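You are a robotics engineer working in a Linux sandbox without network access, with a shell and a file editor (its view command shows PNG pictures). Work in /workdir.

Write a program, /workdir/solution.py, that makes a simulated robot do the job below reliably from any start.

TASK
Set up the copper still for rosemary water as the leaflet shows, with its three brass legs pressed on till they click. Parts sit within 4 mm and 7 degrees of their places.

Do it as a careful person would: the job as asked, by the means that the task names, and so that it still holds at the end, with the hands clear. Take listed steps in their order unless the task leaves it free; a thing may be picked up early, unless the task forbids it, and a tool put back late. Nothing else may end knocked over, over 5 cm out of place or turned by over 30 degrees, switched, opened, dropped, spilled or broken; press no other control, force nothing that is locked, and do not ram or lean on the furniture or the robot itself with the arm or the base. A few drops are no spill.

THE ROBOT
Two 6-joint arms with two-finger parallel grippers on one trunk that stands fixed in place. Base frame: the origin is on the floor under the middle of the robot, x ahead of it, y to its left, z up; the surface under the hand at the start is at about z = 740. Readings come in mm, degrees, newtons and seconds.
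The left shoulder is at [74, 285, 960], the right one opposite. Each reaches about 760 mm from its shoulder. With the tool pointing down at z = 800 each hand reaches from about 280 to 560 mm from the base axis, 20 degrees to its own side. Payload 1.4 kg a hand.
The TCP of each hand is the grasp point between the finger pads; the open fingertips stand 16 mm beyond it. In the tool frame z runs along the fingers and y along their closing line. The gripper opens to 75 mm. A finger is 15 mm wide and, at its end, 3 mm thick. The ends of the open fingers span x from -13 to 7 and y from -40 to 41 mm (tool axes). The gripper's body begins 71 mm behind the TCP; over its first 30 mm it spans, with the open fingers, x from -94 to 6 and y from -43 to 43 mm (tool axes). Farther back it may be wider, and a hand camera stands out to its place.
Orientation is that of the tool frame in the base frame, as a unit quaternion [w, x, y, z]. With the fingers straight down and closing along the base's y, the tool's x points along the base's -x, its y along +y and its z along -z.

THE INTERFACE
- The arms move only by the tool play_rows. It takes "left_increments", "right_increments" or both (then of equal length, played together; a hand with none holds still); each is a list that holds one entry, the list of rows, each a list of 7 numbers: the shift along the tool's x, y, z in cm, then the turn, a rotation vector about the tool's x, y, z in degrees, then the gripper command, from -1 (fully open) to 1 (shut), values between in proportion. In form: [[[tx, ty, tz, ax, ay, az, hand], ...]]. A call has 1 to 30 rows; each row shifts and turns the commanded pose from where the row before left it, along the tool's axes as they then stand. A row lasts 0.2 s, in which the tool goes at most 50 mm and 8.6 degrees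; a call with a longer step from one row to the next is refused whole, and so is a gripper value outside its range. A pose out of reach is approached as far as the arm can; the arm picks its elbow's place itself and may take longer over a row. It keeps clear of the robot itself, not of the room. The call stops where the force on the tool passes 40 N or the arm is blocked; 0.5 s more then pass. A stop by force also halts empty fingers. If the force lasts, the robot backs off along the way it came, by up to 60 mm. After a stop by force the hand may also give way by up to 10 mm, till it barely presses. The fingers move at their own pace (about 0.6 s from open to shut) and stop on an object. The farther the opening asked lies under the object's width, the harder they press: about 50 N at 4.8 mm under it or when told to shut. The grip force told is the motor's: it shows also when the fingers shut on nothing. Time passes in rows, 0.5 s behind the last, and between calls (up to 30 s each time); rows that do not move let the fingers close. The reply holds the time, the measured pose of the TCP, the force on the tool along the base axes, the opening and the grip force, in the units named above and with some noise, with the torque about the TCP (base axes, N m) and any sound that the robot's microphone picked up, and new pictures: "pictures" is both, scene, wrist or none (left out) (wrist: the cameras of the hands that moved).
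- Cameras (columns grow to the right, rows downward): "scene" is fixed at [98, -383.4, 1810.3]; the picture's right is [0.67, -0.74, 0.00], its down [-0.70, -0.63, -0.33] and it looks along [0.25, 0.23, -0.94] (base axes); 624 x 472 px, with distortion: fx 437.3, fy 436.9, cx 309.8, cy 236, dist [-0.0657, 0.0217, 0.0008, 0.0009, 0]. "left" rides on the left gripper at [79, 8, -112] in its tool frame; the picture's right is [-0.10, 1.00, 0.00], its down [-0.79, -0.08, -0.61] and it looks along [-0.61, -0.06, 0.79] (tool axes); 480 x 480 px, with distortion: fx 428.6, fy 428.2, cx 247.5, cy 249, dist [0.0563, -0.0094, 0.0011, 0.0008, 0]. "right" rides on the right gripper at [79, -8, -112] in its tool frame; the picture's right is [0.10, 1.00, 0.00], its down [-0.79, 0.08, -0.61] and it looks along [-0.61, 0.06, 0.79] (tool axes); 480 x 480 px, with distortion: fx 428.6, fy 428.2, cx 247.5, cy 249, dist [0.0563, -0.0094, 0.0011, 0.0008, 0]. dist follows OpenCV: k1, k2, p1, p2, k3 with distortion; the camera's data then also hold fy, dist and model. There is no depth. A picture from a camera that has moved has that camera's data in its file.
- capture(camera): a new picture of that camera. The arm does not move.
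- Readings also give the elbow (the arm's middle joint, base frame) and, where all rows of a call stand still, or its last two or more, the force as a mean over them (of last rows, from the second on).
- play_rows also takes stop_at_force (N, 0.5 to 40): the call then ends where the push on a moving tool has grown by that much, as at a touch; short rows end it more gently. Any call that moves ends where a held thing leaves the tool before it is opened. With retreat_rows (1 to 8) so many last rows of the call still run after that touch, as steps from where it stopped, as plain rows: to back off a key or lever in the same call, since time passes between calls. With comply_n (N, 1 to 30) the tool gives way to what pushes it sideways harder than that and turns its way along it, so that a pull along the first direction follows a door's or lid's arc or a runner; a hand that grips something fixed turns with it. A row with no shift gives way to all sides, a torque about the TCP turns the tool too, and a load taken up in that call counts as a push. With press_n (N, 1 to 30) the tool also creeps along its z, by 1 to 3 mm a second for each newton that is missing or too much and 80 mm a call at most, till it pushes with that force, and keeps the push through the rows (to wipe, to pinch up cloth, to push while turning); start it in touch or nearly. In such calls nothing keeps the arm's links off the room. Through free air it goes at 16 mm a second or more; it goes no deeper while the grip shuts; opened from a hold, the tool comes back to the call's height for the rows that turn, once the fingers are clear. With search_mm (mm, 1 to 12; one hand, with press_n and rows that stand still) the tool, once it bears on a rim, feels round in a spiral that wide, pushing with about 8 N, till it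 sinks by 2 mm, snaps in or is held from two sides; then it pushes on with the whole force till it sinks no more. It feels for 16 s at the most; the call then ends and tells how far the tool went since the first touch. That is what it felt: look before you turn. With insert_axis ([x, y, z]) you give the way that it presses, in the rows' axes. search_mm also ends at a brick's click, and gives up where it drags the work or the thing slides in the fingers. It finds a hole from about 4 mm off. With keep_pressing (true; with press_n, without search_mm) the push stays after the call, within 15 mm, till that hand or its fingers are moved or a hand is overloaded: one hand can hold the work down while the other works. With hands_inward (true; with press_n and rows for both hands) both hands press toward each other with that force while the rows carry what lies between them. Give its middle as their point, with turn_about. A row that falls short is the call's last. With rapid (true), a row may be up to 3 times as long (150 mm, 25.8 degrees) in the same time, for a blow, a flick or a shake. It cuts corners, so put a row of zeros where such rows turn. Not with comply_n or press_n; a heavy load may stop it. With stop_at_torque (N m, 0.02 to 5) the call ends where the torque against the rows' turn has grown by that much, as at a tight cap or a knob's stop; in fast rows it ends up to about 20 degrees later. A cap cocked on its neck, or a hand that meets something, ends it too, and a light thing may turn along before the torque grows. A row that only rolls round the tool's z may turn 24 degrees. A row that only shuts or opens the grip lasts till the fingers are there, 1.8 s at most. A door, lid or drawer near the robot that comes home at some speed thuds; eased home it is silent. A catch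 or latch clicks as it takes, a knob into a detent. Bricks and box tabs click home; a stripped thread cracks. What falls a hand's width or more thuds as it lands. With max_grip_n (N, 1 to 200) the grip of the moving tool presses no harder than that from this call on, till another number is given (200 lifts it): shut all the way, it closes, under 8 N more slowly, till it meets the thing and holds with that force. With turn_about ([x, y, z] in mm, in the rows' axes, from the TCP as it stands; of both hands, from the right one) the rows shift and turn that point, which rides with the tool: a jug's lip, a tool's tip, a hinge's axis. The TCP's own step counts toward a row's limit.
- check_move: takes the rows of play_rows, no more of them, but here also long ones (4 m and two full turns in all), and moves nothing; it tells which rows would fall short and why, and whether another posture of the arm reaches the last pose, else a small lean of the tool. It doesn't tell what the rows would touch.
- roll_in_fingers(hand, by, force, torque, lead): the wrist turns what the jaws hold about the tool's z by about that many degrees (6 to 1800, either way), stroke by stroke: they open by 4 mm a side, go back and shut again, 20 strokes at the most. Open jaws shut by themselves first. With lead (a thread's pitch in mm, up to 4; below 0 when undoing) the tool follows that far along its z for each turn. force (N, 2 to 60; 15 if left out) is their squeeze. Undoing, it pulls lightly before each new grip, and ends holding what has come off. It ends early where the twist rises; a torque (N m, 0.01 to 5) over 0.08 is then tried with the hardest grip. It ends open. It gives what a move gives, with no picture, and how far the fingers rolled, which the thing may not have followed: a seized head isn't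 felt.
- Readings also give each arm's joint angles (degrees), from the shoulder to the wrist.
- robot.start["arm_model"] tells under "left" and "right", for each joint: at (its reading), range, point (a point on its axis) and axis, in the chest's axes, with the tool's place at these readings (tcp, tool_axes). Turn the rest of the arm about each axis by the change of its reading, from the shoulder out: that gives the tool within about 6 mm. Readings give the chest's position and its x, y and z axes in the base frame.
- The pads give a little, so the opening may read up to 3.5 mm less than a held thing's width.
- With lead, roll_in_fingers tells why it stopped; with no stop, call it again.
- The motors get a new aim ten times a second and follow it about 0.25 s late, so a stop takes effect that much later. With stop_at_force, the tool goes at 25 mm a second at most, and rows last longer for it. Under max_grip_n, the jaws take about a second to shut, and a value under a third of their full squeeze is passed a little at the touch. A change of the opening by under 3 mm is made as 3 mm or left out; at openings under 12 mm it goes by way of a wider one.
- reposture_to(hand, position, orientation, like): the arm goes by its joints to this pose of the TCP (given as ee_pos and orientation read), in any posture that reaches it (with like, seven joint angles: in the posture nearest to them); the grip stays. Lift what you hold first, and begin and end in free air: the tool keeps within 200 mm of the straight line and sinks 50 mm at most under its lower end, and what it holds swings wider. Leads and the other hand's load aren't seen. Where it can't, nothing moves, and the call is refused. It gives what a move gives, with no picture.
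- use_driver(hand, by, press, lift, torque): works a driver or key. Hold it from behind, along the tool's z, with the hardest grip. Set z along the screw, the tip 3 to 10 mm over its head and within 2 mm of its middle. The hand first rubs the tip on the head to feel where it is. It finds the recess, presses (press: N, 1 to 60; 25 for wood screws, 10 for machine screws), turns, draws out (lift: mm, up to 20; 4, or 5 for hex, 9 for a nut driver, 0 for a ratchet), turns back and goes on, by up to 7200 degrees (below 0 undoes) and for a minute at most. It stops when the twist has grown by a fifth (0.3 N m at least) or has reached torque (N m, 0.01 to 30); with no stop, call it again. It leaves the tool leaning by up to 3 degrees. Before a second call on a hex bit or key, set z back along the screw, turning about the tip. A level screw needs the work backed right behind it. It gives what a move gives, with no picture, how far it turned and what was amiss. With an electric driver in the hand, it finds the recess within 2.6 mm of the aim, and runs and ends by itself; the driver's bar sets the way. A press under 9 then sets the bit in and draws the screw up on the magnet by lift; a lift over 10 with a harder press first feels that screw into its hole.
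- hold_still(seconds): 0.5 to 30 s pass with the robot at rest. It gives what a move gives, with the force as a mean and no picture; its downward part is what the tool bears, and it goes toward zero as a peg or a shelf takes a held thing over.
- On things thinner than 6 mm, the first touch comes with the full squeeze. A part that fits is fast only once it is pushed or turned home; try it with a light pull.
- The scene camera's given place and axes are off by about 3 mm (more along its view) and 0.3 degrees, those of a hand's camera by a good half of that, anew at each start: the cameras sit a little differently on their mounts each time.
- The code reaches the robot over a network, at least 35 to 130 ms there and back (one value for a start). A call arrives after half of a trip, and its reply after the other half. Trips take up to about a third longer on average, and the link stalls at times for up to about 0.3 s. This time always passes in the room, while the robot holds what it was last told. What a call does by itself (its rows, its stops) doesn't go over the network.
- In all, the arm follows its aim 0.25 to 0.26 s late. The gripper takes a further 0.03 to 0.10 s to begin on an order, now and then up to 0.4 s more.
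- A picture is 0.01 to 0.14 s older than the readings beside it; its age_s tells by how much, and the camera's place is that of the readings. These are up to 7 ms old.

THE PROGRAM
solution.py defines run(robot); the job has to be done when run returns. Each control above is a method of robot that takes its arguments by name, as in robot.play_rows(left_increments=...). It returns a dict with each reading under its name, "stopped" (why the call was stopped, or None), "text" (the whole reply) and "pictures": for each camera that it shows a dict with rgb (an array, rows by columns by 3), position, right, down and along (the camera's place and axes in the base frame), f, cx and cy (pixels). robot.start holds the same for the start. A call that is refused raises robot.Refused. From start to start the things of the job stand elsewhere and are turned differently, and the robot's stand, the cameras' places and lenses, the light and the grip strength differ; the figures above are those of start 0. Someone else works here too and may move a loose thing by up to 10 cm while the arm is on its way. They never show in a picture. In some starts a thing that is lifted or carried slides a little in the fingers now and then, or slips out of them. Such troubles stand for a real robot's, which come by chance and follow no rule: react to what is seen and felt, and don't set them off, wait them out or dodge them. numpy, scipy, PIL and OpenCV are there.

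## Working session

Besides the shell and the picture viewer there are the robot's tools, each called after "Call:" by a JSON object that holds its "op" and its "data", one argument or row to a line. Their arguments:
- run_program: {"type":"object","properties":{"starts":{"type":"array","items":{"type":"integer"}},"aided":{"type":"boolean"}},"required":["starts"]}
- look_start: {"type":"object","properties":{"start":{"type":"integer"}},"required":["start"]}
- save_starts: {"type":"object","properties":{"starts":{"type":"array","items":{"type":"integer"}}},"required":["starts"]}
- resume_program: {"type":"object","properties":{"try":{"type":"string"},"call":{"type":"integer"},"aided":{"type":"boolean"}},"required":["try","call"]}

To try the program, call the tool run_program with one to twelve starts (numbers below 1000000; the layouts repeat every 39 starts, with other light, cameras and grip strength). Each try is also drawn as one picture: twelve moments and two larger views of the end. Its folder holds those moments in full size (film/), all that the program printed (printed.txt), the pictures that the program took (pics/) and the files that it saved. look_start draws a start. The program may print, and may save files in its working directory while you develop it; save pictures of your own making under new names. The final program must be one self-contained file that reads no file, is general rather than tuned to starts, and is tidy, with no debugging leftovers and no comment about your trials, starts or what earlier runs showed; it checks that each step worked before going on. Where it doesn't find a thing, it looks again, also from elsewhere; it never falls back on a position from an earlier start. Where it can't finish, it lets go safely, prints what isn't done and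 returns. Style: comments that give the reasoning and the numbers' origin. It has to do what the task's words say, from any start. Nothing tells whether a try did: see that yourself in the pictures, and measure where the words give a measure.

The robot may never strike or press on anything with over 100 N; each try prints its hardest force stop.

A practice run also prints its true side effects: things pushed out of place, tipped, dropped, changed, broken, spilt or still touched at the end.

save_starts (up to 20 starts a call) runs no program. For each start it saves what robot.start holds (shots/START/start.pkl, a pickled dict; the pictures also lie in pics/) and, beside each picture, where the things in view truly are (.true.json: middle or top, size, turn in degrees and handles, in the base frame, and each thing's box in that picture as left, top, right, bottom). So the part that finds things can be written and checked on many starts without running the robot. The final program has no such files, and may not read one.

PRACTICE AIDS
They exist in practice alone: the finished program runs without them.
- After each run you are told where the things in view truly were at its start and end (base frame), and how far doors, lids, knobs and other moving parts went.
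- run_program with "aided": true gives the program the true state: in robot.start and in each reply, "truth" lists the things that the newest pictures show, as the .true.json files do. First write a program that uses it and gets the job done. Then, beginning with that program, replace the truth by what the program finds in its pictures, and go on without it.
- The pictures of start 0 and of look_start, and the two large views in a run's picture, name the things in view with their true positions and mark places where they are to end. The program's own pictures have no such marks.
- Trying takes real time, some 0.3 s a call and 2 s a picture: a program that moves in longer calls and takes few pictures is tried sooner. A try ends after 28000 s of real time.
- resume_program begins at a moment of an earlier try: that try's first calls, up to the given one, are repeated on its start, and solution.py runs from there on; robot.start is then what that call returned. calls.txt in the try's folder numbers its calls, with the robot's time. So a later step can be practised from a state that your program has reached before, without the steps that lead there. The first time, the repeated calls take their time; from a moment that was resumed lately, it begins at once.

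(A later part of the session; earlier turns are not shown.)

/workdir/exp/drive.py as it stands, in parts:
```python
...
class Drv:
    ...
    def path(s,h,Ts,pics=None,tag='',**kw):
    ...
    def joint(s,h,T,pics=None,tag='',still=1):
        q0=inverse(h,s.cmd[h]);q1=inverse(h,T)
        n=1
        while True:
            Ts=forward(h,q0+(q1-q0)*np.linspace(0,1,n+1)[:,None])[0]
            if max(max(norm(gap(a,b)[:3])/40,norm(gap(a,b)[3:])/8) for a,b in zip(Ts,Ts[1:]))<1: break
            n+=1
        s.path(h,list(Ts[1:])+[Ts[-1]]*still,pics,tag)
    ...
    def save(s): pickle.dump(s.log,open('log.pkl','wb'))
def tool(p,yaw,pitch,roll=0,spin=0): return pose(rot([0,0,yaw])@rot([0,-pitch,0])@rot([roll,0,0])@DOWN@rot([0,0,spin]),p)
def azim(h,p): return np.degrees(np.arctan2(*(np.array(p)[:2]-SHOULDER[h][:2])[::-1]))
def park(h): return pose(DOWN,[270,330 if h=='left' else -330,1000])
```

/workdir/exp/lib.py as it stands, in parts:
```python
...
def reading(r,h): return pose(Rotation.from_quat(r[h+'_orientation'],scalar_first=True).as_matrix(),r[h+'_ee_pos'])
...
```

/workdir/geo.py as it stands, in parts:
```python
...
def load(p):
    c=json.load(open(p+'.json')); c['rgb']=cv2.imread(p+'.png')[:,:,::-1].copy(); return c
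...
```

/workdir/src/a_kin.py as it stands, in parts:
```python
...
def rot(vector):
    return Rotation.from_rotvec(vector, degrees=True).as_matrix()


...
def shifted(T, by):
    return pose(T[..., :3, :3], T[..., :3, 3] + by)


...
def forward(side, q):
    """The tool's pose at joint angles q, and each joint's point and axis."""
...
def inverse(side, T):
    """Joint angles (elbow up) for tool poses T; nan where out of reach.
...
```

Call:
{"op": "run_program", "data": {
  "starts": [15,22,0,6],
  "aided": true
}}

```text
start 15: the program ran to its end; ended at 84 s after 94 calls; force stops 0; side effects: none; picture: runs/008_start15/film.png
truly, at the start (base frame, mm): still plinth middle [493.0, -40.0, 764.0], turned -90.0 degrees; copper boiler middle [553.0, 182.0, 783.0], turned -90.0 degrees; red seal middle [438.0, 185.0, 753.0], turned -90.0 degrees; copper column middle [574.0, 353.0, 779.0], turned -179.0 degrees; herb basket middle [346.0, 192.0, 780.0], turned -90.0 degrees; red seal middle [393.0, 290.0, 753.0], turned 164.0 degrees; copper dome middle [490.0, 315.0, 779.0], turned 164.0 degrees; blue bottle middle [323.0, -221.0, 775.0], turned -180.0 degrees; drip cone middle [334.0, -468.0, 756.0], turned -66.0 degrees; cooler cradle middle [589.0, -277.0, 756.0], turned -92.0 degrees; copper cooler middle [616.0, -426.0, 778.0], turned 158.0 degrees; copper coil middle [541.0, -470.0, 787.0], turned 176.0 degrees; arched pipe middle [353.0, -40.0, 785.0], turned -90.0 degrees; dial thermometer middle [484.0, -403.0, 763.0], turned 156.0 degrees; brass leg middle [433.0, -230.0, 798.0], turned -90.0 degrees; brass leg middle [433.0, -276.0, 798.0], turned -90.0 degrees
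truly, at the end (base frame, mm): still plinth middle [493.0, -40.0, 764.0], turned -90.0 degrees; copper boiler middle [553.0, 182.0, 783.0], turned -90.0 degrees; red seal middle [438.0, 185.0, 753.0], turned -90.0 degrees; copper column middle [574.0, 353.0, 779.0], turned -179.0 degrees; herb basket middle [346.0, 192.0, 780.0], turned -90.0 degrees; red seal middle [393.0, 290.0, 753.0], turned 164.0 degrees; copper dome middle [490.0, 315.0, 779.0], turned 164.0 degrees; drip cone middle [334.0, -468.0, 756.0], turned -66.0 degrees; cooler cradle middle [589.0, -277.0, 756.0], turned -92.0 degrees; copper cooler middle [616.0, -426.0, 778.0], turned 158.0 degrees; copper coil middle [541.0, -470.0, 787.0], turned 176.0 degrees; arched pipe middle [353.0, -40.0, 785.0], turned -90.0 degrees; dial thermometer middle [484.0, -403.0, 763.0], turned 156.0 degrees; brass leg middle [433.0, -276.0, 798.0], turned -90.0 degrees; brass leg middle [433.0, -322.0, 798.0], turned -90.0 degrees; still kit board middle [458.0, -40.0, 754.0], turned -90.0 degrees

start 22: the program ran to its end; ended at 83 s after 94 calls; force stops 0; side effects: none; picture: runs/008_start22/film.png
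truly, at the start (base frame, mm): still plinth middle [393.0, -90.0, 764.0], turned -90.0 degrees; copper boiler middle [453.0, 132.0, 783.0], turned -90.0 degrees; red seal middle [338.0, 135.0, 753.0], turned -90.0 degrees; copper column middle [490.0, 300.0, 779.0], turned 156.0 degrees; herb basket middle [246.0, 142.0, 780.0], turned -90.0 degrees; red seal middle [256.0, 282.0, 753.0], turned -99.0 degrees; copper dome middle [389.0, 238.0, 779.0], turned -152.0 degrees; blue bottle middle [207.0, -129.0, 775.0], turned 116.0 degrees; drip cone middle [304.0, -444.0, 764.0], turned -131.0 degrees; cooler cradle middle [450.0, -322.0, 756.0], turned -90.0 degrees; copper cooler middle [481.0, -464.0, 778.0], turned 131.0 degrees; copper coil middle [223.0, -516.0, 787.0], turned -97.0 degrees; arched pipe middle [253.0, -90.0, 785.0], turned -90.0 degrees; dial thermometer middle [345.0, -523.0, 755.0], turned 81.0 degrees; brass leg middle [333.0, -280.0, 798.0], turned -90.0 degrees; brass leg middle [333.0, -326.0, 798.0], turned -90.0 degrees
truly, at the end (base frame, mm): still plinth middle [393.0, -90.0, 764.0], turned -90.0 degrees; copper boiler middle [453.0, 132.0, 783.0], turned -90.0 degrees; red seal middle [338.0, 135.0, 753.0], turned -90.0 degrees; copper column middle [490.0, 300.0, 779.0], turned 156.0 degrees; herb basket middle [246.0, 142.0, 780.0], turned -90.0 degrees; red seal middle [256.0, 282.0, 753.0], turned -99.0 degrees; copper dome middle [389.0, 238.0, 779.0], turned -152.0 degrees; blue bottle middle [207.0, -129.0, 775.0], turned 116.0 degrees; arched pipe middle [253.0, -90.0, 785.0], turned -90.0 degrees; brass leg middle [333.0, -280.0, 798.0], turned -90.0 degrees; brass leg middle [333.0, -326.0, 798.0], turned -90.0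 degrees; still kit board middle [358.0, -90.0, 754.0], turned -90.0 degrees; still leaflet middle [677.0, -154.0, 873.0], turned -95.0 degrees

start 0: the program ran to its end; ended at 89 s after 94 calls; force stops 0; side effects: none; picture: runs/008_start0/film.png
truly, at the start (base frame, mm): still plinth middle [393.0, -140.0, 764.0], turned -90.0 degrees; copper boiler middle [453.0, 82.0, 783.0], turned -90.0 degrees; red seal middle [338.0, 85.0, 753.0], turned -90.0 degrees; copper column middle [458.0, 195.0, 779.0], turned -90.0 degrees; herb basket middle [246.0, 92.0, 780.0], turned -90.0 degrees; copper dome middle [224.0, 246.0, 779.0], turned 71.0 degrees; blue bottle middle [207.0, -272.0, 775.0], turned 179.0 degrees; drip cone middle [250.0, -562.0, 756.0], turned -133.0 degrees; cooler cradle middle [415.0, -347.0, 756.0], turned 98.0 degrees; copper cooler middle [532.0, -441.0, 776.0], turned 40.0 degrees; copper coil middle [321.0, -498.0, 795.0], turned -16.0 degrees; arched pipe middle [253.0, -140.0, 785.0], turned -90.0 degrees; dial thermometer middle [253.0, -437.0, 763.0], turned 12.0 degrees; brass leg middle [333.0, -330.0, 798.0], turned -90.0 degrees; brass leg middle [333.0, -376.0, 798.0], turned -90.0 degrees; brass leg middle [333.0, -422.0, 798.0], turned -90.0 degrees
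truly, at the end (base frame, mm): still plinth middle [393.0, -140.0, 764.0], turned -90.0 degrees; copper boiler middle [453.0, 82.0, 783.0], turned -90.0 degrees; red seal middle [338.0, 85.0, 753.0], turned -90.0 degrees; copper column middle [458.0, 195.0, 779.0], turned -90.0 degrees; herb basket middle [246.0, 92.0, 780.0], turned -90.0 degrees; red seal middle [428.0, 278.0, 750.0], turned 154.0 degrees; copper dome middle [224.0, 246.0, 779.0], turned 71.0 degrees; blue bottle middle [207.0, -272.0, 775.0], turned 179.0 degrees; drip cone middle [250.0, -562.0, 756.0], turned -133.0 degrees; cooler cradle middle [415.0, -347.0, 756.0], turned 98.0 degrees; copper cooler middle [532.0, -441.0, 776.0], turned 40.0 degrees; copper coil middle [321.0, -498.0, 795.0], turned -16.0 degrees; arched pipe middle [253.0, -140.0, 785.0], turned -90.0 degrees; dial thermometer middle [253.0, -437.0, 763.0], turned 12.0 degrees; brass leg middle [333.0, -330.0, 798.0], turned -90.0 degrees; brass leg middle [333.0, -376.0, 798.0], turned -90.0 degrees

start 6: the program ran to its end; ended at 85 s after 94 calls; force stops 0; side effects: none; picture: runs/008_start6/film.png
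truly, at the start (base frame, mm): still plinth middle [443.0, -90.0, 764.0], turned -90.0 degrees; copper boiler middle [503.0, 132.0, 783.0], turned -90.0 degrees; red seal middle [413.0, 164.0, 753.0], turned 180.0 degrees; copper column middle [644.0, 316.0, 765.0], turned 102.0 degrees; herb basket middle [295.0, 155.0, 780.0], turned -27.0 degrees; red seal middle [352.0, 318.0, 752.0], turned -3.0 degrees; copper dome middle [503.0, 329.0, 775.0], turned -175.0 degrees; blue bottle middle [317.0, -287.0, 775.0], turned 100.0 degrees; drip cone middle [316.0, -383.0, 764.0], turned 2.0 degrees; cooler cradle middle [484.0, -308.0, 756.0], turned 36.0 degrees; copper cooler middle [545.0, -467.0, 778.0], turned 42.0 degrees; copper coil middle [430.0, -480.0, 795.0], turned -137.0 degrees; arched pipe middle [303.0, -90.0, 785.0], turned -90.0 degrees; brass leg middle [383.0, -280.0, 798.0], turned -90.0 degrees; brass leg middle [383.0, -326.0, 798.0], turned -90.0 degrees; brass leg middle [383.0, -372.0, 798.0], turned -90.0 degrees
truly, at the end (base frame, mm): still plinth middle [443.0, -90.0, 764.0], turned -90.0 degrees; copper boiler middle [503.0, 132.0, 783.0], turned -90.0 degrees; red seal middle [413.0, 164.0, 753.0], turned 180.0 degrees; copper column middle [644.0, 316.0, 765.0], turned 102.0 degrees; herb basket middle [295.0, 155.0, 780.0], turned -27.0 degrees; red seal middle [352.0, 318.0, 752.0], turned -3.0 degrees; copper dome middle [503.0, 329.0, 775.0], turned -175.0 degrees; blue bottle middle [317.0, -287.0, 775.0], turned 100.0 degrees; cooler cradle middle [484.0, -308.0, 756.0], turned 36.0 degrees; copper cooler middle [545.0, -467.0, 778.0], turned 42.0 degrees; copper coil middle [430.0, -480.0, 795.0], turned -137.0 degrees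; arched pipe middle [303.0, -90.0, 785.0], turned -90.0 degrees; brass leg middle [383.0, -280.0, 798.0], turned -90.0 degrees; still kit board middle [408.0, -90.0, 754.0], turned -90.0 degrees; still leaflet middle [699.0, -93.0, 873.0], turned -88.0 degrees
```

```bash
ls /workdir/runs
```

```text
003_start0
004_start15
005_start15
006_start15
006_start22
007_start15
008_start0
008_start15
008_start22
008_start6
```

```bash
cd /workdir && cat > exp/k2.py <<'E'
exec(open('/workdir/exp/lib.py').read())
def joints(r,h):
    a=np.array(r[h+'_joint angles']);return a
for run in sys.argv[1:]:
    L=pickle.load(open(run+'/log.pkl','rb'));h='right';q0=None
    for l in L[2:]:
        q=inverse(h,reading(l['r'],h));c=inverse(h,l['cmd'])
        if q0 is None: q0=c
        a=np.delete(l['r'][h+'_joint angles'],2)
        print(l['tag'].ljust(6),'%5.2f'%(c-q0)[2],'q',q-q0,'lag',c-q,'read-q',a-q,l['r'][h+'_force'])
E
python3 exp/k2.py runs/008_start22 | cut -c1-170
```

```text
arrive  0.00 q [ 0.09 -0.17 -0.2   0.02  0.37 -0.02] lag [-0.09  0.17  0.2  -0.02 -0.37  0.02] read-q [ 0.   -0.02  0.04 -0.07 -0.07 -0.08] [1.2, -0.7, 1.6]
wait    0.00 q [ 0.03 -0.13 -0.23  0.09  0.21 -0.05] lag [-0.03  0.13  0.23 -0.09 -0.21  0.05] read-q [ 0.06  0.03  0.07 -0.04  0.09 -0.05] [-0.8, -0.7, 2.5]
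wait    0.00 q [ 0.05 -0.13 -0.17  0.04  0.19 -0.14] lag [-0.05  0.13  0.17 -0.04 -0.19  0.14] read-q [0.04 0.04 0.01 0.01 0.11 0.04] [-0.5, -1.0, 1.2]
ramp    0.00 q [ 0.05 -0.13 -0.17  0.04  0.19 -0.14] lag [-0.05  0.13  0.17 -0.04 -0.19  0.14] read-q [0.04 0.04 0.01 0.01 0.11 0.04] [0.2, -0.4, 1.2]
ramp    0.10 q [ 0.09 -0.09 -0.14 -0.03  0.21 -0.1 ] lag [-0.03 -0.01  0.24 -0.07 -0.11  0.2 ] read-q [ 0.   -0.   -0.02  0.08  0.09  0.  ] [-0.5, 0.1, 1.6]
ramp    0.20 q [ 0.21 -0.11 -0.05 -0.32  0.41 -0.06] lag [-0.09 -0.09  0.25  0.12 -0.21  0.26] read-q [-0.01  0.02 -0.02  0.08 -0.01 -0.04] [1.8, -0.9, 0.7]
ramp    0.30 q [ 0.23 -0.13 -0.04 -0.3   0.42 -0.04] lag [-0.05 -0.17  0.34  0.   -0.12  0.34] read-q [-0.04 -0.06 -0.02  0.06 -0.12 -0.06] [-0.3, 0.8, 1.1]
ramp    0.40 q [ 0.35 -0.13  0.02 -0.25  0.53  0.42] lag [-0.11 -0.27  0.38 -0.15 -0.13 -0.02] read-q [-0.05 -0.06  0.02 -0.09 -0.13 -0.12] [1.1, 0.0, 1.6]
ramp    0.50 q [ 0.27 -0.14  0.07 -0.32  0.39  0.38] lag [ 0.03 -0.36  0.43 -0.18  0.11  0.12] read-q [ 0.03 -0.05 -0.03 -0.03  0.01 -0.08] [1.4, 0.8, 0.7]
ramp    0.60 q [ 0.27 -0.18  0.04 -0.24  0.39  0.38] lag [ 0.09 -0.42  0.56 -0.36  0.21  0.22] read-q [ 0.03 -0.01 -0.   -0.    0.01 -0.08] [0.6, -0.2, -0.8]
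ramp    0.70 q [ 0.27 -0.17  0.05 -0.27  0.39  0.38] lag [ 0.15 -0.53  0.65 -0.43  0.31  0.32] read-q [ 0.03 -0.03 -0.01  0.02  0.01 -0.08] [1.3, 0.9, -0.6]
ramp    0.80 q [ 0.29 -0.23  0.16 -0.29  0.42  0.53] lag [ 0.19 -0.57  0.64 -0.51  0.38  0.27] read-q [ 0.01  0.04 -0.02 -0.06 -0.02 -0.03] [2.5, 1.3, -0.5]
ramp    0.90 q [ 0.3  -0.25  0.18 -0.29  0.43  0.54] lag [ 0.24 -0.65  0.72 -0.61  0.47  0.36] read-q [-0.    0.06 -0.04 -0.05 -0.03 -0.04] [2.4, 0.2, -1.6]
ramp    1.00 q [ 0.26 -0.29  0.59 -0.55  0.36  0.4 ] lag [ 0.34 -0.71  0.41 -0.45  0.64  0.6 ] read-q [ 0.03  0.1  -0.15  0.1   0.04  0.1 ] [2.9, 0.8, 0.1]
ramp    1.10 q [ 0.39 -0.47  0.79 -0.55  0.58  0.72] lag [ 0.27 -0.63  0.31 -0.55  0.52  0.38] read-q [-0.1  -0.02  0.05 -0.1  -0.08 -0.12] [2.9, 1.2, -0.4]
ramp    1.20 q [ 0.43 -0.47  0.82 -0.61  0.48  0.77] lag [ 0.29 -0.73  0.38 -0.59  0.72  0.43] read-q [-0.04 -0.02  0.02 -0.04  0.02 -0.07] [2.1, -0.8, -0.3]
ramp    1.30 q [ 0.43 -0.47  0.82 -0.61  0.48  0.77] lag [ 0.35 -0.83  0.48 -0.69  0.82  0.53] read-q [-0.04 -0.02  0.02 -0.04  0.02 -0.07] [1.5, 0.5, -1.0]
ramp    1.40 q [ 0.52 -0.47  0.77 -0.55  0.52  0.86] lag [ 0.32 -0.93  0.63 -0.85  0.88  0.54] read-q [-0.03 -0.02  0.07  0.01 -0.02 -0.06] [1.8, 0.1, -1.6]
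ramp    1.50 q [ 0.48 -0.55  0.97 -1.27  0.52  0.79] lag [ 0.42 -0.95  0.53 -0.23  0.98  0.71] read-q [ 0.01 -0.04  0.16 -0.07 -0.02  0.01] [3.0, 1.4, 0.4]
ramp    1.60 q [ 0.5  -0.56  0.95 -1.25  0.52  0.81] lag [ 0.46 -1.04  0.65 -0.35  1.08  0.79] read-q [-0.01 -0.13  0.08 -0.1  -0.02 -0.01] [2.4, 0.9, -0.9]
ramp    1.50 q [ 0.51 -0.58  0.98 -1.25  0.53  0.81] lag [ 0.39 -0.92  0.52 -0.25  0.97  0.69] read-q [-0.01 -0.11  0.06 -0.09 -0.03 -0.01] [1.7, 0.7, -0.1]
ramp    1.40 q [ 0.66 -0.67  1.21 -1.47  0.73  0.92] lag [ 0.18 -0.73  0.19  0.07  0.67  0.48] read-q [ 0.03  0.08 -0.17  0.23  0.07  0.08] [-0.8, -1.1, -0.9]
ramp    1.30 q [ 0.62 -0.67  1.21 -1.47  0.71  0.88] lag [ 0.16 -0.63  0.09  0.17  0.59  0.42] read-q [ 0.07  0.08 -0.17  0.13  0.09  0.12] [0.8, -0.3, -0.6]
ramp    1.20 q [ 0.58 -0.66  1.16 -1.41  0.83  0.93] lag [ 0.14 -0.54  0.04  0.21  0.37  0.27] read-q [-0.08 -0.03 -0.03  0.07 -0.13  0.07] [1.8, 1.2, -0.1]
ramp    1.10 q [ 0.56 -0.67  1.17 -1.42  0.82  0.91] lag [ 0.1  -0.43 -0.07  0.32  0.28  0.19] read-q [ 0.04 -0.02 -0.04  0.07 -0.02  0.09] [1.4, -0.8, 0.6]
ramp    1.00 q [ 0.27 -0.58  1.02 -1.14  0.56  0.82] lag [ 0.33 -0.42 -0.02  0.14  0.44  0.18] read-q [ 0.03 -0.01  0.02 -0.    0.04 -0.02] [-0.2, 0.0, -0.5]
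ramp    0.90 q [ 0.32 -0.65  1.12 -1.28  0.71  0.81] lag [ 0.22 -0.25 -0.22  0.38  0.19  0.09] read-q [-0.02  0.06 -0.08  0.13 -0.01 -0.01] [0.2, 0.2, -0.2]
ramp    0.80 q [ 0.32 -0.65  1.12 -1.28  0.71  0.81] lag [ 0.16 -0.15 -0.32  0.48  0.09 -0.01] read-q [-0.02 -0.04 -0.08  0.13 -0.01 -0.01] [0.3, 0.3, -1.1]
ramp    0.70 q [ 0.32 -0.67  1.11 -1.25  0.71  0.81] lag [ 0.1  -0.03 -0.41  0.55 -0.01 -0.11] read-q [-0.02 -0.02 -0.07  0.11 -0.01 -0.01] [1.0, 0.0, -0.5]
ramp    0.60 q [ 0.35 -0.63  1.09 -1.27  0.7   0.73] lag [ 0.01  0.03 -0.49  0.67 -0.1  -0.13] read-q [-0.06  0.04 -0.05  0.12 -0.    0.07] [-0.7, 0.1, -0.1]
ramp    0.50 q [ 0.4  -0.62  1.1  -1.29  0.72  0.77] lag [-0.1   0.12 -0.6   0.79 -0.22 -0.27] read-q [-0.    0.03 -0.06  0.04 -0.02  0.03] [-0.8, -0.2, 0.7]
ramp    0.40 q [ 0.27 -0.57  0.82 -0.69  0.55  0.48] lag [-0.03  0.17 -0.42  0.29 -0.15 -0.08] read-q [ 0.02 -0.02  0.02  0.04 -0.05  0.02] [-3.5, -1.4, -0.2]
ramp    0.30 q [ 0.26 -0.57  0.78 -0.66  0.55  0.48] lag [-0.08  0.27 -0.48  0.36 -0.25 -0.18] read-q [ 0.03 -0.02  0.05  0.02  0.05  0.02] [-1.9, -0.8, 0.0]
ramp    0.20 q [ 0.33 -0.6   0.79 -0.64  0.57  0.54] lag [-0.21  0.4  -0.59  0.44 -0.37 -0.34] read-q [-0.03  0.   -0.05 -0.01  0.03 -0.04] [-1.3, -0.2, -0.6]
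ramp    0.10 q [ 0.35 -0.6   0.8  -0.67  0.58  0.53] lag [-0.29  0.5  -0.7   0.57 -0.48 -0.43] read-q [-0.05  0.01 -0.07  0.03  0.02 -0.03] [-1.7, -0.8, -0.8]
ramp    0.00 q [ 0.33 -0.54  0.71 -0.53  0.49  0.3 ] lag [-0.33  0.54 -0.71  0.53 -0.49 -0.3 ] read-q [-0.03  0.05 -0.08  0.08  0.01  0.  ] [-4.5, -2.2, 0.7]
ramp   -0.10 q [ 0.15 -0.63  0.74 -0.47  0.42  0.13] lag [-0.21  0.73 -0.84  0.57 -0.52 -0.23] read-q [ 0.05  0.03 -0.1   0.02  0.08  0.07] [-1.7, 1.5, -1.5]
ramp   -0.20 q [ 0.09 -0.45  0.39 -0.31  0.28  0.11] lag [-0.21  0.65 -0.59  0.51 -0.48 -0.31] read-q [ 0.   -0.04 -0.05  0.07 -0.08 -0.11] [-3.3, 0.2, 0.3]
ramp   -0.30 q [ 0.09 -0.45  0.39 -0.31  0.28  0.11] lag [-0.27  0.75 -0.69  0.61 -0.58 -0.41] read-q [ 0.   -0.04 -0.05  0.07 -0.08 -0.11] [-1.6, -0.2, 0.0]
ramp   -0.40 q [ 0.08 -0.44  0.37 -0.31  0.28  0.1 ] lag [-0.32  0.84 -0.77  0.71 -0.68 -0.5 ] read-q [ 0.01 -0.06 -0.03  0.06 -0.08 -0.1 ] [-1.7, -0.3, 0.5]
ramp   -0.50 q [-0.07 -0.17  0.11  0.18  0.18 -0.24] lag [-0.23  0.67 -0.61  0.32 -0.68 -0.26] read-q [ 0.07 -0.02  0.03  0.07  0.02  0.04] [-3.2, -1.1, 0.2]
ramp   -0.60 q [-0.1  -0.18  0.08  0.21  0.17 -0.26] lag [-0.26  0.78 -0.68  0.39 -0.77 -0.34] read-q [-0.01 -0.01  0.05  0.04  0.03 -0.04] [-1.6, 0.0, -0.7]
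ramp   -0.70 q [-0.1  -0.18  0.08  0.21  0.17 -0.26] lag [-0.32  0.88 -0.78  0.49 -0.87 -0.44] read-q [-0.01 -0.01  0.05  0.04  0.03  0.06] [-1.1, -0.3, 0.7]
ramp   -0.80 q [-0.33  0.12 -0.15  0.67 -0.25 -0.37] lag [-0.15  0.68 -0.65  0.13 -0.55 -0.43] read-q [ 0.02 -0.12  0.09 -0.11 -0.05 -0.03] [-2.4, -0.5, -1.2]
ramp   -0.90 q [-0.33  0.12 -0.15  0.67 -0.25 -0.37] lag [-0.21  0.78 -0.75  0.23 -0.65 -0.53] read-q [ 0.02 -0.12  0.09 -0.11 -0.05 -0.03] [-2.5, -0.8, 1.2]
ramp   -1.00 q [-0.31  0.35 -0.17  0.68 -0.32 -0.46] lag [-0.29  0.65 -0.83  0.32 -0.68 -0.54] read-q [ 0.01 -0.04  0.11 -0.13  0.12  0.06] [-2.8, -1.1, -0.7]
ramp   -1.10 q [-0.45  0.51 -0.34  0.65 -0.59 -0.54] lag [-0.21  0.59 -0.76  0.45 -0.51 -0.56] read-q [ 0.05 -0.01  0.08 -0.09  0.09  0.04] [-2.9, -0.8, -0.1]
ramp   -1.20 q [-0.43  0.52 -0.35  0.65 -0.59 -0.52] lag [-0.29  0.68 -0.85  0.55 -0.61 -0.68] read-q [ 0.03 -0.01  0.09 -0.09  0.09  0.02] [-2.8, -0.7, -0.4]
ramp   -1.30 q [-0.48  0.54 -0.4   0.71 -0.49 -0.58] lag [-0.3   0.76 -0.9   0.59 -0.81 -0.72] read-q [-0.03 -0.03  0.14 -0.16 -0.01 -0.02] [-2.2, -1.1, -0.4]
ramp   -1.40 q [-0.49  0.55 -0.43  0.72 -0.5  -0.59] lag [-0.35  0.85 -0.97  0.68 -0.9  -0.81] read-q [-0.02 -0.04  0.16 -0.16 -0.   -0.01] [-2.1, 0.0, 0.2]
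ramp   -1.50 q [-0.79  0.81 -0.78  1.08 -1.14 -1.36] lag [-0.11  0.69 -0.72  0.42 -0.36 -0.14] read-q [ 0.09 -0.   -0.08  0.07  0.04  0.06] [0.2, 0.0, 0.0]
ramp   -1.60 q [-0.86  0.89 -0.89  1.22 -1.19 -1.42] lag [-0.1   0.71 -0.71  0.38 -0.41 -0.18] read-q [ 0.06 -0.08  0.02 -0.07  0.09  0.02] [-2.6, -0.6, 0.6]
ramp   -1.50 q [-0.81  0.91 -0.9   1.11 -1.15 -1.38] lag [-0.09  0.59 -0.6   0.39 -0.35 -0.12] read-q [ 0.01  0.   -0.06  0.04 -0.05 -0.02] [-2.0, -0.4, 0.6]
ramp   -1.40 q [-0.87  0.89 -0.88  1.08 -1.28 -1.41] lag [ 0.03  0.51 -0.52  0.32 -0.12  0.01] read-q [ 0.07  0.01 -0.08  0.08  0.08  0.01] [-3.1, -0.9, 0.6]
ramp   -1.30 q [-0.72  0.91 -0.91  1.11 -1.11 -1.29] lag [-0.06  0.39 -0.39  0.19 -0.19 -0.01] read-q [ 0.01 -0.   -0.05  0.04  0.01 -0.01] [-2.0, -0.9, 0.3]
ramp   -1.20 q [-0.6   0.95 -1.06  1.24 -0.98 -1.32] lag [-0.12  0.25 -0.14 -0.04 -0.22  0.12] read-q [-0.   -0.04  0.09 -0.09 -0.02  0.02] [-0.5, 0.6, -0.1]
ramp   -1.10 q [-0.58  0.94 -1.03  1.21 -1.08 -1.28] lag [-0.08  0.16 -0.07 -0.11 -0.02  0.18] read-q [-0.02 -0.03  0.06 -0.05  0.08 -0.02] [0.3, -0.8, 1.1]
ramp   -1.00 q [-0.58  0.94 -1.03  1.21 -1.08 -1.28] lag [-0.02  0.06  0.03 -0.21  0.08  0.28] read-q [-0.02 -0.03  0.06 -0.05  0.08 -0.02] [0.0, 0.4, 0.1]
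ramp   -0.90 q [-0.58  0.94 -1.03  1.21 -1.08 -1.28] lag [ 0.04 -0.04  0.13 -0.31  0.18  0.38] read-q [-0.02 -0.03  0.06 -0.05  0.08 -0.02] [-0.9, -1.0, 0.1]
ramp   -0.80 q [-0.51  0.95 -1.05  1.22 -0.89 -1.02] lag [ 0.03 -0.15  0.25 -0.42  0.09  0.22] read-q [ 0.01 -0.04  0.08 -0.07 -0.11 -0.08] [-0.5, -1.0, 0.0]
ramp   -0.70 q [-0.54  0.85 -0.97  0.75 -0.99 -0.8 ] lag [ 0.12 -0.15  0.27 -0.05  0.29  0.1 ] read-q [ 0.04  0.06  0.    0.    0.09 -0.  ] [0.5, -0.4, -0.8]
ramp   -0.60 q [-0.62  0.83 -0.95  0.75 -1.02 -0.86] lag [ 0.26 -0.23  0.35 -0.15  0.42  0.26] read-q [ 0.01  0.08 -0.01  0.01  0.02 -0.04] [1.4, -0.2, 1.0]
ramp   -0.50 q [-0.62  0.83 -0.95  0.75 -1.02 -0.86] lag [ 0.32 -0.33  0.45 -0.25  0.52  0.36] read-q [ 0.01  0.08 -0.01  0.01  0.02 -0.04] [0.8, 0.0, 0.1]
ramp   -0.40 q [-0.58  0.83 -0.95  0.75 -1.   -0.83] lag [ 0.34 -0.43  0.55 -0.35  0.6   0.43] read-q [ 0.07  0.08 -0.02  0.01  0.   -0.07] [1.0, 0.4, -0.2]
ramp   -0.30 q [-0.55  0.82 -0.93  0.74 -0.99 -0.8 ] lag [ 0.37 -0.52  0.63 -0.44  0.69  0.5 ] read-q [ 0.05  0.09 -0.03  0.01 -0.01 -0.1 ] [0.2, -0.2, -0.4]
ramp   -0.20 q [-0.35  0.84 -1.01  0.86 -0.58 -0.69] lag [ 0.23 -0.64  0.81 -0.66  0.38  0.49] read-q [ 0.04 -0.03  0.05 -0.11 -0.02  0.09] [2.4, 0.7, 0.4]
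ramp   -0.10 q [-0.34  0.84 -0.98  0.84 -0.58 -0.68] lag [ 0.28 -0.74  0.88 -0.74  0.48  0.58] read-q [ 0.03 -0.03  0.01 -0.08 -0.02  0.08] [2.1, 0.5, -0.1]
ramp    0.00 q [-0.41  0.83 -0.96  0.79 -0.67 -0.51] lag [ 0.41 -0.83  0.96 -0.79  0.67  0.51] read-q [ 0.01  0.08 -0.   -0.04  0.07  0.01] [2.7, 0.4, 1.0]
wait    0.00 q [-0.4   0.81 -0.9   0.76 -0.66 -0.49] lag [ 0.4  -0.81  0.9  -0.76  0.66  0.49] read-q [ 0.09 -0.    0.04 -0.    0.06 -0.01] [2.3, 1.4, -0.1]
pre     0.75 q [ 0.31  0.48 -0.07 -0.05  0.35  0.37] lag [ 0.14 -1.23  0.82 -0.7   0.4   0.38] read-q [-0.02  0.03 -0.09  0.01  0.05  0.03] [3.1, 1.2, -1.0]
jump    1.50 q [ 0.58 -0.34  0.55 -0.59  0.65  1.23] lag [ 0.32 -1.16  0.95 -0.91  0.85  0.27] read-q [ 0.02  0.04  0.09 -0.05  0.05  0.07] [3.5, 1.1, -0.4]
wait    1.50 q [ 0.59 -0.34  0.58 -0.62  0.65  1.23] lag [ 0.31 -1.16  0.92 -0.88  0.85  0.27] read-q [ 0.01  0.05  0.06 -0.02  0.05  0.07] [2.7, 0.4, 0.4]
pre    -0.75 q [-0.01  0.17 -0.06  0.03 -0.19 -0.34] lag [-0.44  0.58 -0.69  0.72 -0.56 -0.41] read-q [-0.    0.04 -0.    0.02 -0.01 -0.06] [-2.2, -1.4, -1.2]
jump   -1.50 q [-0.63  1.11 -0.9   0.81 -0.87 -0.89] lag [-0.27  0.39 -0.6   0.69 -0.63 -0.61] read-q [ 0.03 -0.01  0.04  0.04  0.07 -0.01] [-3.3, 0.0, 0.1]
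wait   -1.50 q [-0.64  1.12 -0.93  0.84 -0.87 -0.89] lag [-0.26  0.38 -0.57  0.66 -0.63 -0.61] read-q [ 0.03 -0.01  0.07  0.01  0.07 -0.01] [-2.2, 0.4, 0.4]
pre     1.00 q [ 0.33  0.15  0.44 -0.64  0.33  0.96] lag [ 0.27 -1.15  0.56 -0.36  0.67  0.04] read-q [-0.03 -0.04 -0.   -0.    0.07 -0.06] [3.6, 1.2, -1.2]
jump    2.00 q [ 1.02 -0.95  1.66 -1.92  1.26  1.49] lag [ 0.18 -1.05  0.34 -0.08  0.74  0.51] read-q [-0.02 -0.04 -0.02 -0.02  0.04  0.11] [4.7, 2.5, -0.8]
wait    2.00 q [ 1.07 -0.96  1.72 -1.98  1.28  1.55] lag [ 0.13 -1.04  0.28 -0.02  0.72  0.45] read-q [ 0.02  0.07 -0.08  0.13  0.02 -0.05] [2.9, 0.9, -0.7]
pre    -1.00 q [-0.13  0.24 -0.07  0.05 -0.46 -0.27] lag [-0.47  0.76 -0.93  0.95 -0.54 -0.73] read-q [ 0.02 -0.03  0.    0.01 -0.04 -0.03] [-2.9, -1.0, -0.6]
jump   -2.00 q [-0.96  1.19 -1.2   1.32 -1.49 -1.57] lag [-0.24  0.81 -0.8   0.68 -0.51 -0.43] read-q [ 0.05  0.02 -0.06  0.04 -0.01  0.07] [-2.9, -1.3, 0.3]
wait   -2.00 q [-0.97  1.19 -1.24  1.35 -1.5  -1.58] lag [-0.23  0.81 -0.76  0.65 -0.5  -0.42] read-q [ 0.06  0.02 -0.03  0.01 -0.    0.08] [-2.5, -1.6, -0.4]
pre     2.00 q [ 1.17 -1.04  1.82 -1.74  1.43  1.86] lag [ 0.03 -0.96  0.18 -0.26  0.57  0.14] read-q [ 0.02 -0.05  0.12 -0.11 -0.03  0.04] [2.9, 0.1, -0.7]
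jump    4.00 q [ 2.44 -3.3   3.69 -3.73  3.61  3.87] lag [-0.04 -0.7   0.31 -0.27  0.39  0.13] read-q [-0.05  0.01 -0.05  0.08 -0.01 -0.07] [4.0, 1.2, -0.8]
wait    4.00 q [ 2.43 -3.24  3.6  -3.59  3.55  3.77] lag [-0.03 -0.76  0.4  -0.41  0.45  0.23] read-q [-0.04 -0.05  0.04 -0.06 -0.05  0.03] [2.9, 1.5, -0.2]
pre    -2.00 q [-0.62  1.39 -1.46  1.23 -1.45 -1.24] lag [-0.58  0.61 -0.54  0.77 -0.55 -0.76] read-q [ 0.02 -0.08  0.1  -0.08  0.05  0.04] [-3.5, -0.3, -0.9]
jump   -4.00 q [-1.95  3.4  -3.09  3.09 -3.22 -3.23] lag [-0.45  0.6  -0.91  0.91 -0.78 -0.77] read-q [ 0.04  0.01 -0.08  0.17  0.02  0.03] [-3.7, -1.6, -0.1]
wait   -4.00 q [-1.87  3.41 -3.17  3.24 -3.35 -3.27] lag [-0.53  0.59 -0.83  0.76 -0.65 -0.73] read-q [-0.03  0.    0.01 -0.08 -0.05 -0.03] [-1.9, -1.5, 0.0]
pre     0.00 q [-0.24  0.8  -0.77  1.03 -0.42 -0.24] lag [ 0.24 -0.8   0.77 -1.03  0.42  0.24] read-q [ 0.03 -0.09  0.11 -0.08  0.12  0.04] [3.5, 0.5, -1.6]
jump    0.00 q [-0.1   0.68 -0.6   0.86 -0.36 -0.23] lag [ 0.1  -0.68  0.6  -0.86  0.36  0.23] read-q [-0.01  0.13 -0.07  0.09 -0.04  0.03] [1.9, 1.4, 0.0]
wait    0.00 q [-0.09  0.66 -0.57  0.86 -0.36 -0.23] lag [ 0.09 -0.66  0.57 -0.86  0.36  0.23] read-q [-0.01  0.14 -0.09  0.1  -0.04  0.03] [2.6, 0.0, -0.1]
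```

```bash
cd /workdir && cat old/src0/a_kin.py exp/drive.py > solution.py && cat >> solution.py <<'E'
def run(robot):
    D=Drv(robot)
    pl=np.array([t for t in robot.start['truth'] if t['name']=='still plinth'][0]['centre'])
    def sync(h):
        T=D.cmd[h];D.r=robot.reposture_to(hand=h,position=T[:3,3].tolist(),orientation=Rotation.from_matrix(T[:3,:3]).as_quat(scalar_first=True).tolist())
    for h in ('left','right'): D.joint(h,park(h));sync(h)
    h='right'
    p=pl+[-20,-66,110]
    T=tool(p,azim(h,p),25);D.joint(h,T,'wrist','arrive');q0=inverse(h,T)
    def go(qs,tag,pics=None): D.path(h,list(forward(h,np.array(qs))[0]),pics,tag)
    rng=np.random.default_rng(1)
    W=np.array([0.45,-1,0.9,-0.85,-0.9,0.75])
    for tag,N,a0,a1,hold in (('d8',8,2.0,0.8,1),('d16',16,2.0,0.8,1),('d28',28,2.2,0.7,1),('d16b',16,3.0,1.0,1),('d12s',12,1.8,0.6,2)):
        for k in range(8):
            q=q0+rng.uniform(-0.6,0.6,6)
            go([q+W*a*(-1)**i for i,a in enumerate(np.linspace(a0,a1,N)) for _ in range(hold)]+[q],tag)
    for tag,n,dist in (('z2',2,25),('z5',5,25),('z10',10,25)):
        for k in range(8):
            q=q0+rng.uniform(-0.3,0.3,6);T=forward(h,q)[0]
            up=inverse(h,shifted(T,[0,0,dist]))
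            go([(q+up)/2,up,up,up],'back')
            go([up+(q-up)*t for t in np.linspace(0,1,n+1)[1:]],tag)
    for tag,n,dist in (('a2',2,2.5),('a5',5,2.5)):
        for k in range(8):
            q=q0+rng.uniform(-0.3,0.3,6);up=q+dist*np.sign(W)
            go([(q+up)/2,up,up,up],'back')
            go([up+(q-up)*t for t in np.linspace(0,1,n+1)[1:]],tag)
    D.save()
E
cat > exp/k3.py <<'E'
exec(open('/workdir/exp/lib.py').read())
for run in sys.argv[1:]:
    L=pickle.load(open(run+'/log.pkl','rb'));h='right';R={}
    for l in L[3:]:
        T=reading(l['r'],h);q=inverse(h,T);c=inverse(h,l['cmd'])
        e=T[:3,3]-l['cmd'][:3,3];Rz=rot([0,0,c[0]])
        R.setdefault(l['tag'],[]).append(np.r_[c-q,e@Rz])
    print(run)
    for k,v in R.items():
        if k!='back': print(k.ljust(5),'mean',np.mean(v,0),'sd',np.std(v,0))
E
```

```text
(no output)
```

Call:
{"op": "run_program", "data": {
  "starts": [15,22,0,6],
  "aided": true
}}

```text
start 15: the program crashed; ended at 109 s after 30 calls; force stops 0; side effects: none; picture: runs/009_start15/film.png
truly, at the start (base frame, mm): still plinth middle [493.0, -40.0, 764.0], turned -90.0 degrees; copper boiler middle [553.0, 182.0, 783.0], turned -90.0 degrees; red seal middle [438.0, 185.0, 753.0], turned -90.0 degrees; copper column middle [574.0, 353.0, 779.0], turned -179.0 degrees; herb basket middle [346.0, 192.0, 780.0], turned -90.0 degrees; red seal middle [393.0, 290.0, 753.0], turned 164.0 degrees; copper dome middle [490.0, 315.0, 779.0], turned 164.0 degrees; blue bottle middle [323.0, -221.0, 775.0], turned -180.0 degrees; drip cone middle [334.0, -468.0, 756.0], turned -66.0 degrees; cooler cradle middle [589.0, -277.0, 756.0], turned -92.0 degrees; copper cooler middle [616.0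, -426.0, 778.0], turned 158.0 degrees; copper coil middle [541.0, -470.0, 787.0], turned 176.0 degrees; arched pipe middle [353.0, -40.0, 785.0], turned -90.0 degrees; dial thermometer middle [484.0, -403.0, 763.0], turned 156.0 degrees; brass leg middle [433.0, -230.0, 798.0], turned -90.0 degrees; brass leg middle [433.0, -276.0, 798.0], turned -90.0 degrees
truly, at the end (base frame, mm): still plinth middle [493.0, -40.0, 764.0], turned -90.0 degrees; copper boiler middle [553.0, 182.0, 783.0], turned -90.0 degrees; red seal middle [438.0, 185.0, 753.0], turned -90.0 degrees; copper column middle [574.0, 353.0, 779.0], turned -179.0 degrees; herb basket middle [346.0, 192.0, 780.0], turned -90.0 degrees; red seal middle [393.0, 290.0, 753.0], turned 164.0 degrees; copper dome middle [490.0, 315.0, 779.0], turned 164.0 degrees; blue bottle middle [323.0, -221.0, 775.0], turned -180.0 degrees; drip cone middle [334.0, -468.0, 756.0], turned -66.0 degrees; cooler cradle middle [589.0, -277.0, 756.0], turned -92.0 degrees; copper cooler middle [616.0, -426.0, 778.0], turned 158.0 degrees; copper coil middle [541.0, -470.0, 787.0], turned 176.0 degrees; arched pipe middle [353.0, -40.0, 785.0], turned -90.0 degrees; dial thermometer middle [484.0, -403.0, 763.0], turned 156.0 degrees; brass leg middle [433.0, -276.0, 798.0], turned -90.0 degrees; brass leg middle [433.0, -322.0, 798.0], turned -90.0 degrees
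Traceback (most recent call last):
  File "solution.py", line 182, in run
    go([q+W*a*(-1)**i for i,a in enumerate(np.linspace(a0,a1,N)) for _ in range(hold)]+[q],tag)
    ~~^^^^^^^^^^^^^^^^^^^^^^^^^^^^^^^^^^^^^^^^^^^^^^^^^^^^^^^^^^^^^^^^^^^^^^^^^^^^^^^^^^^^^^^^^
  File "solution.py", line 176, in go
    def go(qs,tag,pics=None): D.path(h,list(forward(h,np.array(qs))[0]),pics,tag)
                              ~~~~~~^^^^^^^^^^^^^^^^^^^^^^^^^^^^^^^^^^^^^^^^^^^^^
  File "solution.py", line 147, in path
    s.r=s.robot.play_rows(**{h+'_increments':[rows[i:i+30]]},**k)
        ~~~~~~~~~~~~~~~~~^^^^^^^^^^^^^^^^^^^^^^^^^^^^^^^^^^^^^^^^
Refused: row 2 steps farther than a row can; nothing moved

start 22: the program crashed; ended at 109 s after 30 calls; force stops 0; side effects: none; picture: runs/009_start22/film.png
truly, at the start (base frame, mm): still plinth middle [393.0, -90.0, 764.0], turned -90.0 degrees; copper boiler middle [453.0, 132.0, 783.0], turned -90.0 degrees; red seal middle [338.0, 135.0, 753.0], turned -90.0 degrees; copper column middle [490.0, 300.0, 779.0], turned 156.0 degrees; herb basket middle [246.0, 142.0, 780.0], turned -90.0 degrees; red seal middle [256.0, 282.0, 753.0], turned -99.0 degrees; copper dome middle [389.0, 238.0, 779.0], turned -152.0 degrees; blue bottle middle [207.0, -129.0, 775.0], turned 116.0 degrees; drip cone middle [304.0, -444.0, 764.0], turned -131.0 degrees; cooler cradle middle [450.0, -322.0, 756.0], turned -90.0 degrees; copper cooler middle [481.0, -464.0, 778.0], turned 131.0 degrees; copper coil middle [223.0, -516.0, 787.0], turned -97.0 degrees; arched pipe middle [253.0, -90.0, 785.0], turned -90.0 degrees; dial thermometer middle [345.0, -523.0, 755.0], turned 81.0 degrees; brass leg middle [333.0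, -280.0, 798.0], turned -90.0 degrees; brass leg middle [333.0, -326.0, 798.0], turned -90.0 degrees
truly, at the end (base frame, mm): still plinth middle [393.0, -90.0, 764.0], turned -90.0 degrees; copper boiler middle [453.0, 132.0, 783.0], turned -90.0 degrees; red seal middle [338.0, 135.0, 753.0], turned -90.0 degrees; copper column middle [490.0, 300.0, 779.0], turned 156.0 degrees; herb basket middle [246.0, 142.0, 780.0], turned -90.0 degrees; red seal middle [256.0, 282.0, 753.0], turned -99.0 degrees; copper dome middle [389.0, 238.0, 779.0], turned -152.0 degrees; blue bottle middle [207.0, -129.0, 775.0], turned 116.0 degrees; arched pipe middle [253.0, -90.0, 785.0], turned -90.0 degrees; brass leg middle [333.0, -280.0, 798.0], turned -90.0 degrees; brass leg middle [333.0, -326.0, 798.0], turned -90.0 degrees; still kit board middle [358.0, -90.0, 754.0], turned -90.0 degrees; still leaflet middle [677.0, -154.0, 873.0], turned -95.0 degrees
Traceback (most recent call last):
  File "solution.py", line 182, in run
    go([q+W*a*(-1)**i for i,a in enumerate(np.linspace(a0,a1,N)) for _ in range(hold)]+[q],tag)
    ~~^^^^^^^^^^^^^^^^^^^^^^^^^^^^^^^^^^^^^^^^^^^^^^^^^^^^^^^^^^^^^^^^^^^^^^^^^^^^^^^^^^^^^^^^^
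  File "solution.py", line 176, in go
    def go(qs,tag,pics=None): D.path(h,list(forward(h,np.array(qs))[0]),pics,tag)
                              ~~~~~~^^^^^^^^^^^^^^^^^^^^^^^^^^^^^^^^^^^^^^^^^^^^^
  File "solution.py", line 147, in path
    s.r=s.robot.play_rows(**{h+'_increments':[rows[i:i+30]]},**k)
        ~~~~~~~~~~~~~~~~~^^^^^^^^^^^^^^^^^^^^^^^^^^^^^^^^^^^^^^^^
Refused: row 2 steps farther than a row can; nothing moved

start 0: the program crashed; ended at 111 s after 30 calls; force stops 0; side effects: none; picture: runs/009_start0/film.png
truly, at the start (base frame, mm): still plinth middle [393.0, -140.0, 764.0], turned -90.0 degrees; copper boiler middle [453.0, 82.0, 783.0], turned -90.0 degrees; red seal middle [338.0, 85.0, 753.0], turned -90.0 degrees; copper column middle [458.0, 195.0, 779.0], turned -90.0 degrees; herb basket middle [246.0, 92.0, 780.0], turned -90.0 degrees; copper dome middle [224.0, 246.0, 779.0], turned 71.0 degrees; blue bottle middle [207.0, -272.0, 775.0], turned 179.0 degrees; drip cone middle [250.0, -562.0, 756.0], turned -133.0 degrees; cooler cradle middle [415.0, -347.0, 756.0], turned 98.0 degrees; copper cooler middle [532.0, -441.0, 776.0], turned 40.0 degrees; copper coil middle [321.0, -498.0, 795.0], turned -16.0 degrees; arched pipe middle [253.0, -140.0, 785.0], turned -90.0 degrees; dial thermometer middle [253.0, -437.0, 763.0], turned 12.0 degrees; brass leg middle [333.0, -330.0, 798.0], turned -90.0 degrees; brass leg middle [333.0, -376.0, 798.0], turned -90.0 degrees; brass leg middle [333.0, -422.0, 798.0], turned -90.0 degrees
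truly, at the end (base frame, mm): still plinth middle [393.0, -140.0, 764.0], turned -90.0 degrees; copper boiler middle [453.0, 82.0, 783.0], turned -90.0 degrees; red seal middle [338.0, 85.0, 753.0], turned -90.0 degrees; copper column middle [458.0, 195.0, 779.0], turned -90.0 degrees; herb basket middle [246.0, 92.0, 780.0], turned -90.0 degrees; red seal middle [428.0, 278.0, 750.0], turned 154.0 degrees; copper dome middle [224.0, 246.0, 779.0], turned 71.0 degrees; blue bottle middle [207.0, -272.0, 775.0], turned 179.0 degrees; drip cone middle [250.0, -562.0, 756.0], turned -133.0 degrees; cooler cradle middle [415.0, -347.0, 756.0], turned 98.0 degrees; copper cooler middle [532.0, -441.0, 776.0], turned 40.0 degrees; copper coil middle [321.0, -498.0, 795.0], turned -16.0 degrees; arched pipe middle [253.0, -140.0, 785.0], turned -90.0 degrees; dial thermometer middle [253.0, -437.0, 763.0], turned 12.0 degrees; brass leg middle [333.0, -330.0, 798.0], turned -90.0 degrees; brass leg middle [333.0, -376.0, 798.0], turned -90.0 degrees
Traceback (most recent call last):
  File "solution.py", line 182, in run
    go([q+W*a*(-1)**i for i,a in enumerate(np.linspace(a0,a1,N)) for _ in range(hold)]+[q],tag)
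    ~~^^^^^^^^^^^^^^^^^^^^^^^^^^^^^^^^^^^^^^^^^^^^^^^^^^^^^^^^^^^^^^^^^^^^^^^^^^^^^^^^^^^^^^^^^
  File "solution.py", line 176, in go
    def go(qs,tag,pics=None): D.path(h,list(forward(h,np.array(qs))[0]),pics,tag)
                              ~~~~~~^^^^^^^^^^^^^^^^^^^^^^^^^^^^^^^^^^^^^^^^^^^^^
  File "solution.py", line 147, in path
    s.r=s.robot.play_rows(**{h+'_increments':[rows[i:i+30]]},**k)
        ~~~~~~~~~~~~~~~~~^^^^^^^^^^^^^^^^^^^^^^^^^^^^^^^^^^^^^^^^
Refused: row 2 steps farther than a row can; nothing moved

start 6: the program crashed; ended at 110 s after 30 calls; force stops 0; side effects: none; picture: runs/009_start6/film.png
truly, at the start (base frame, mm): still plinth middle [443.0, -90.0, 764.0], turned -90.0 degrees; copper boiler middle [503.0, 132.0, 783.0], turned -90.0 degrees; red seal middle [413.0, 164.0, 753.0], turned 180.0 degrees; copper column middle [644.0, 316.0, 765.0], turned 102.0 degrees; herb basket middle [295.0, 155.0, 780.0], turned -27.0 degrees; red seal middle [352.0, 318.0, 752.0], turned -3.0 degrees; copper dome middle [503.0, 329.0, 775.0], turned -175.0 degrees; blue bottle middle [317.0, -287.0, 775.0], turned 100.0 degrees; drip cone middle [316.0, -383.0, 764.0], turned 2.0 degrees; cooler cradle middle [484.0, -308.0, 756.0], turned 36.0 degrees; copper cooler middle [545.0, -467.0, 778.0], turned 42.0 degrees; copper coil middle [430.0, -480.0, 795.0], turned -137.0 degrees; arched pipe middle [303.0, -90.0, 785.0], turned -90.0 degrees; brass leg middle [383.0, -280.0, 798.0], turned -90.0 degrees; brass leg middle [383.0, -326.0, 798.0], turned -90.0 degrees; brass leg middle [383.0, -372.0, 798.0], turned -90.0 degrees
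truly, at the end (base frame, mm): still plinth middle [443.0, -90.0, 764.0], turned -90.0 degrees; copper boiler middle [503.0, 132.0, 783.0], turned -90.0 degrees; red seal middle [413.0, 164.0, 753.0], turned 180.0 degrees; copper column middle [644.0, 316.0, 765.0], turned 102.0 degrees; herb basket middle [295.0, 155.0, 780.0], turned -27.0 degrees; red seal middle [352.0, 318.0, 752.0], turned -3.0 degrees; copper dome middle [503.0, 329.0, 775.0], turned -175.0 degrees; blue bottle middle [317.0, -287.0, 775.0], turned 100.0 degrees; cooler cradle middle [484.0, -308.0, 756.0], turned 36.0 degrees; copper cooler middle [545.0, -467.0, 778.0], turned 42.0 degrees; copper coil middle [430.0, -480.0, 795.0], turned -137.0 degrees; arched pipe middle [303.0, -90.0, 785.0], turned -90.0 degrees; brass leg middle [383.0, -280.0, 798.0], turned -90.0 degrees; still kit board middle [408.0, -90.0, 754.0], turned -90.0 degrees; still leaflet middle [699.0, -93.0, 873.0], turned -88.0 degrees
Traceback (most recent call last):
  File "solution.py", line 182, in run
    go([q+W*a*(-1)**i for i,a in enumerate(np.linspace(a0,a1,N)) for _ in range(hold)]+[q],tag)
    ~~^^^^^^^^^^^^^^^^^^^^^^^^^^^^^^^^^^^^^^^^^^^^^^^^^^^^^^^^^^^^^^^^^^^^^^^^^^^^^^^^^^^^^^^^^
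  File "solution.py", line 176, in go
    def go(qs,tag,pics=None): D.path(h,list(forward(h,np.array(qs))[0]),pics,tag)
                              ~~~~~~^^^^^^^^^^^^^^^^^^^^^^^^^^^^^^^^^^^^^^^^^^^^^
  File "solution.py", line 147, in path
    s.r=s.robot.play_rows(**{h+'_increments':[rows[i:i+30]]},**k)
        ~~~~~~~~~~~~~~~~~^^^^^^^^^^^^^^^^^^^^^^^^^^^^^^^^^^^^^^^^
Refused: row 2 steps farther than a row can; nothing moved
```

```bash
cd /workdir; python3 exp/k3.py runs/009*
```

```text
Traceback (most recent call last):
  File "/workdir/exp/k3.py", line 3, in <module>
    L=pickle.load(open(run+'/log.pkl','rb'));h='right';R={}
                  ~~~~^^^^^^^^^^^^^^^^^^^^^
FileNotFoundError: [Errno 2] No such file or directory: 'runs/009_start0/log.pkl'
```

```bash
cd /workdir && sed -i "s/('d16b',16,3.0,1.0,1)/('d16b',16,1.6,1.0,1)/" solution.py
```

```text
(no output)
```

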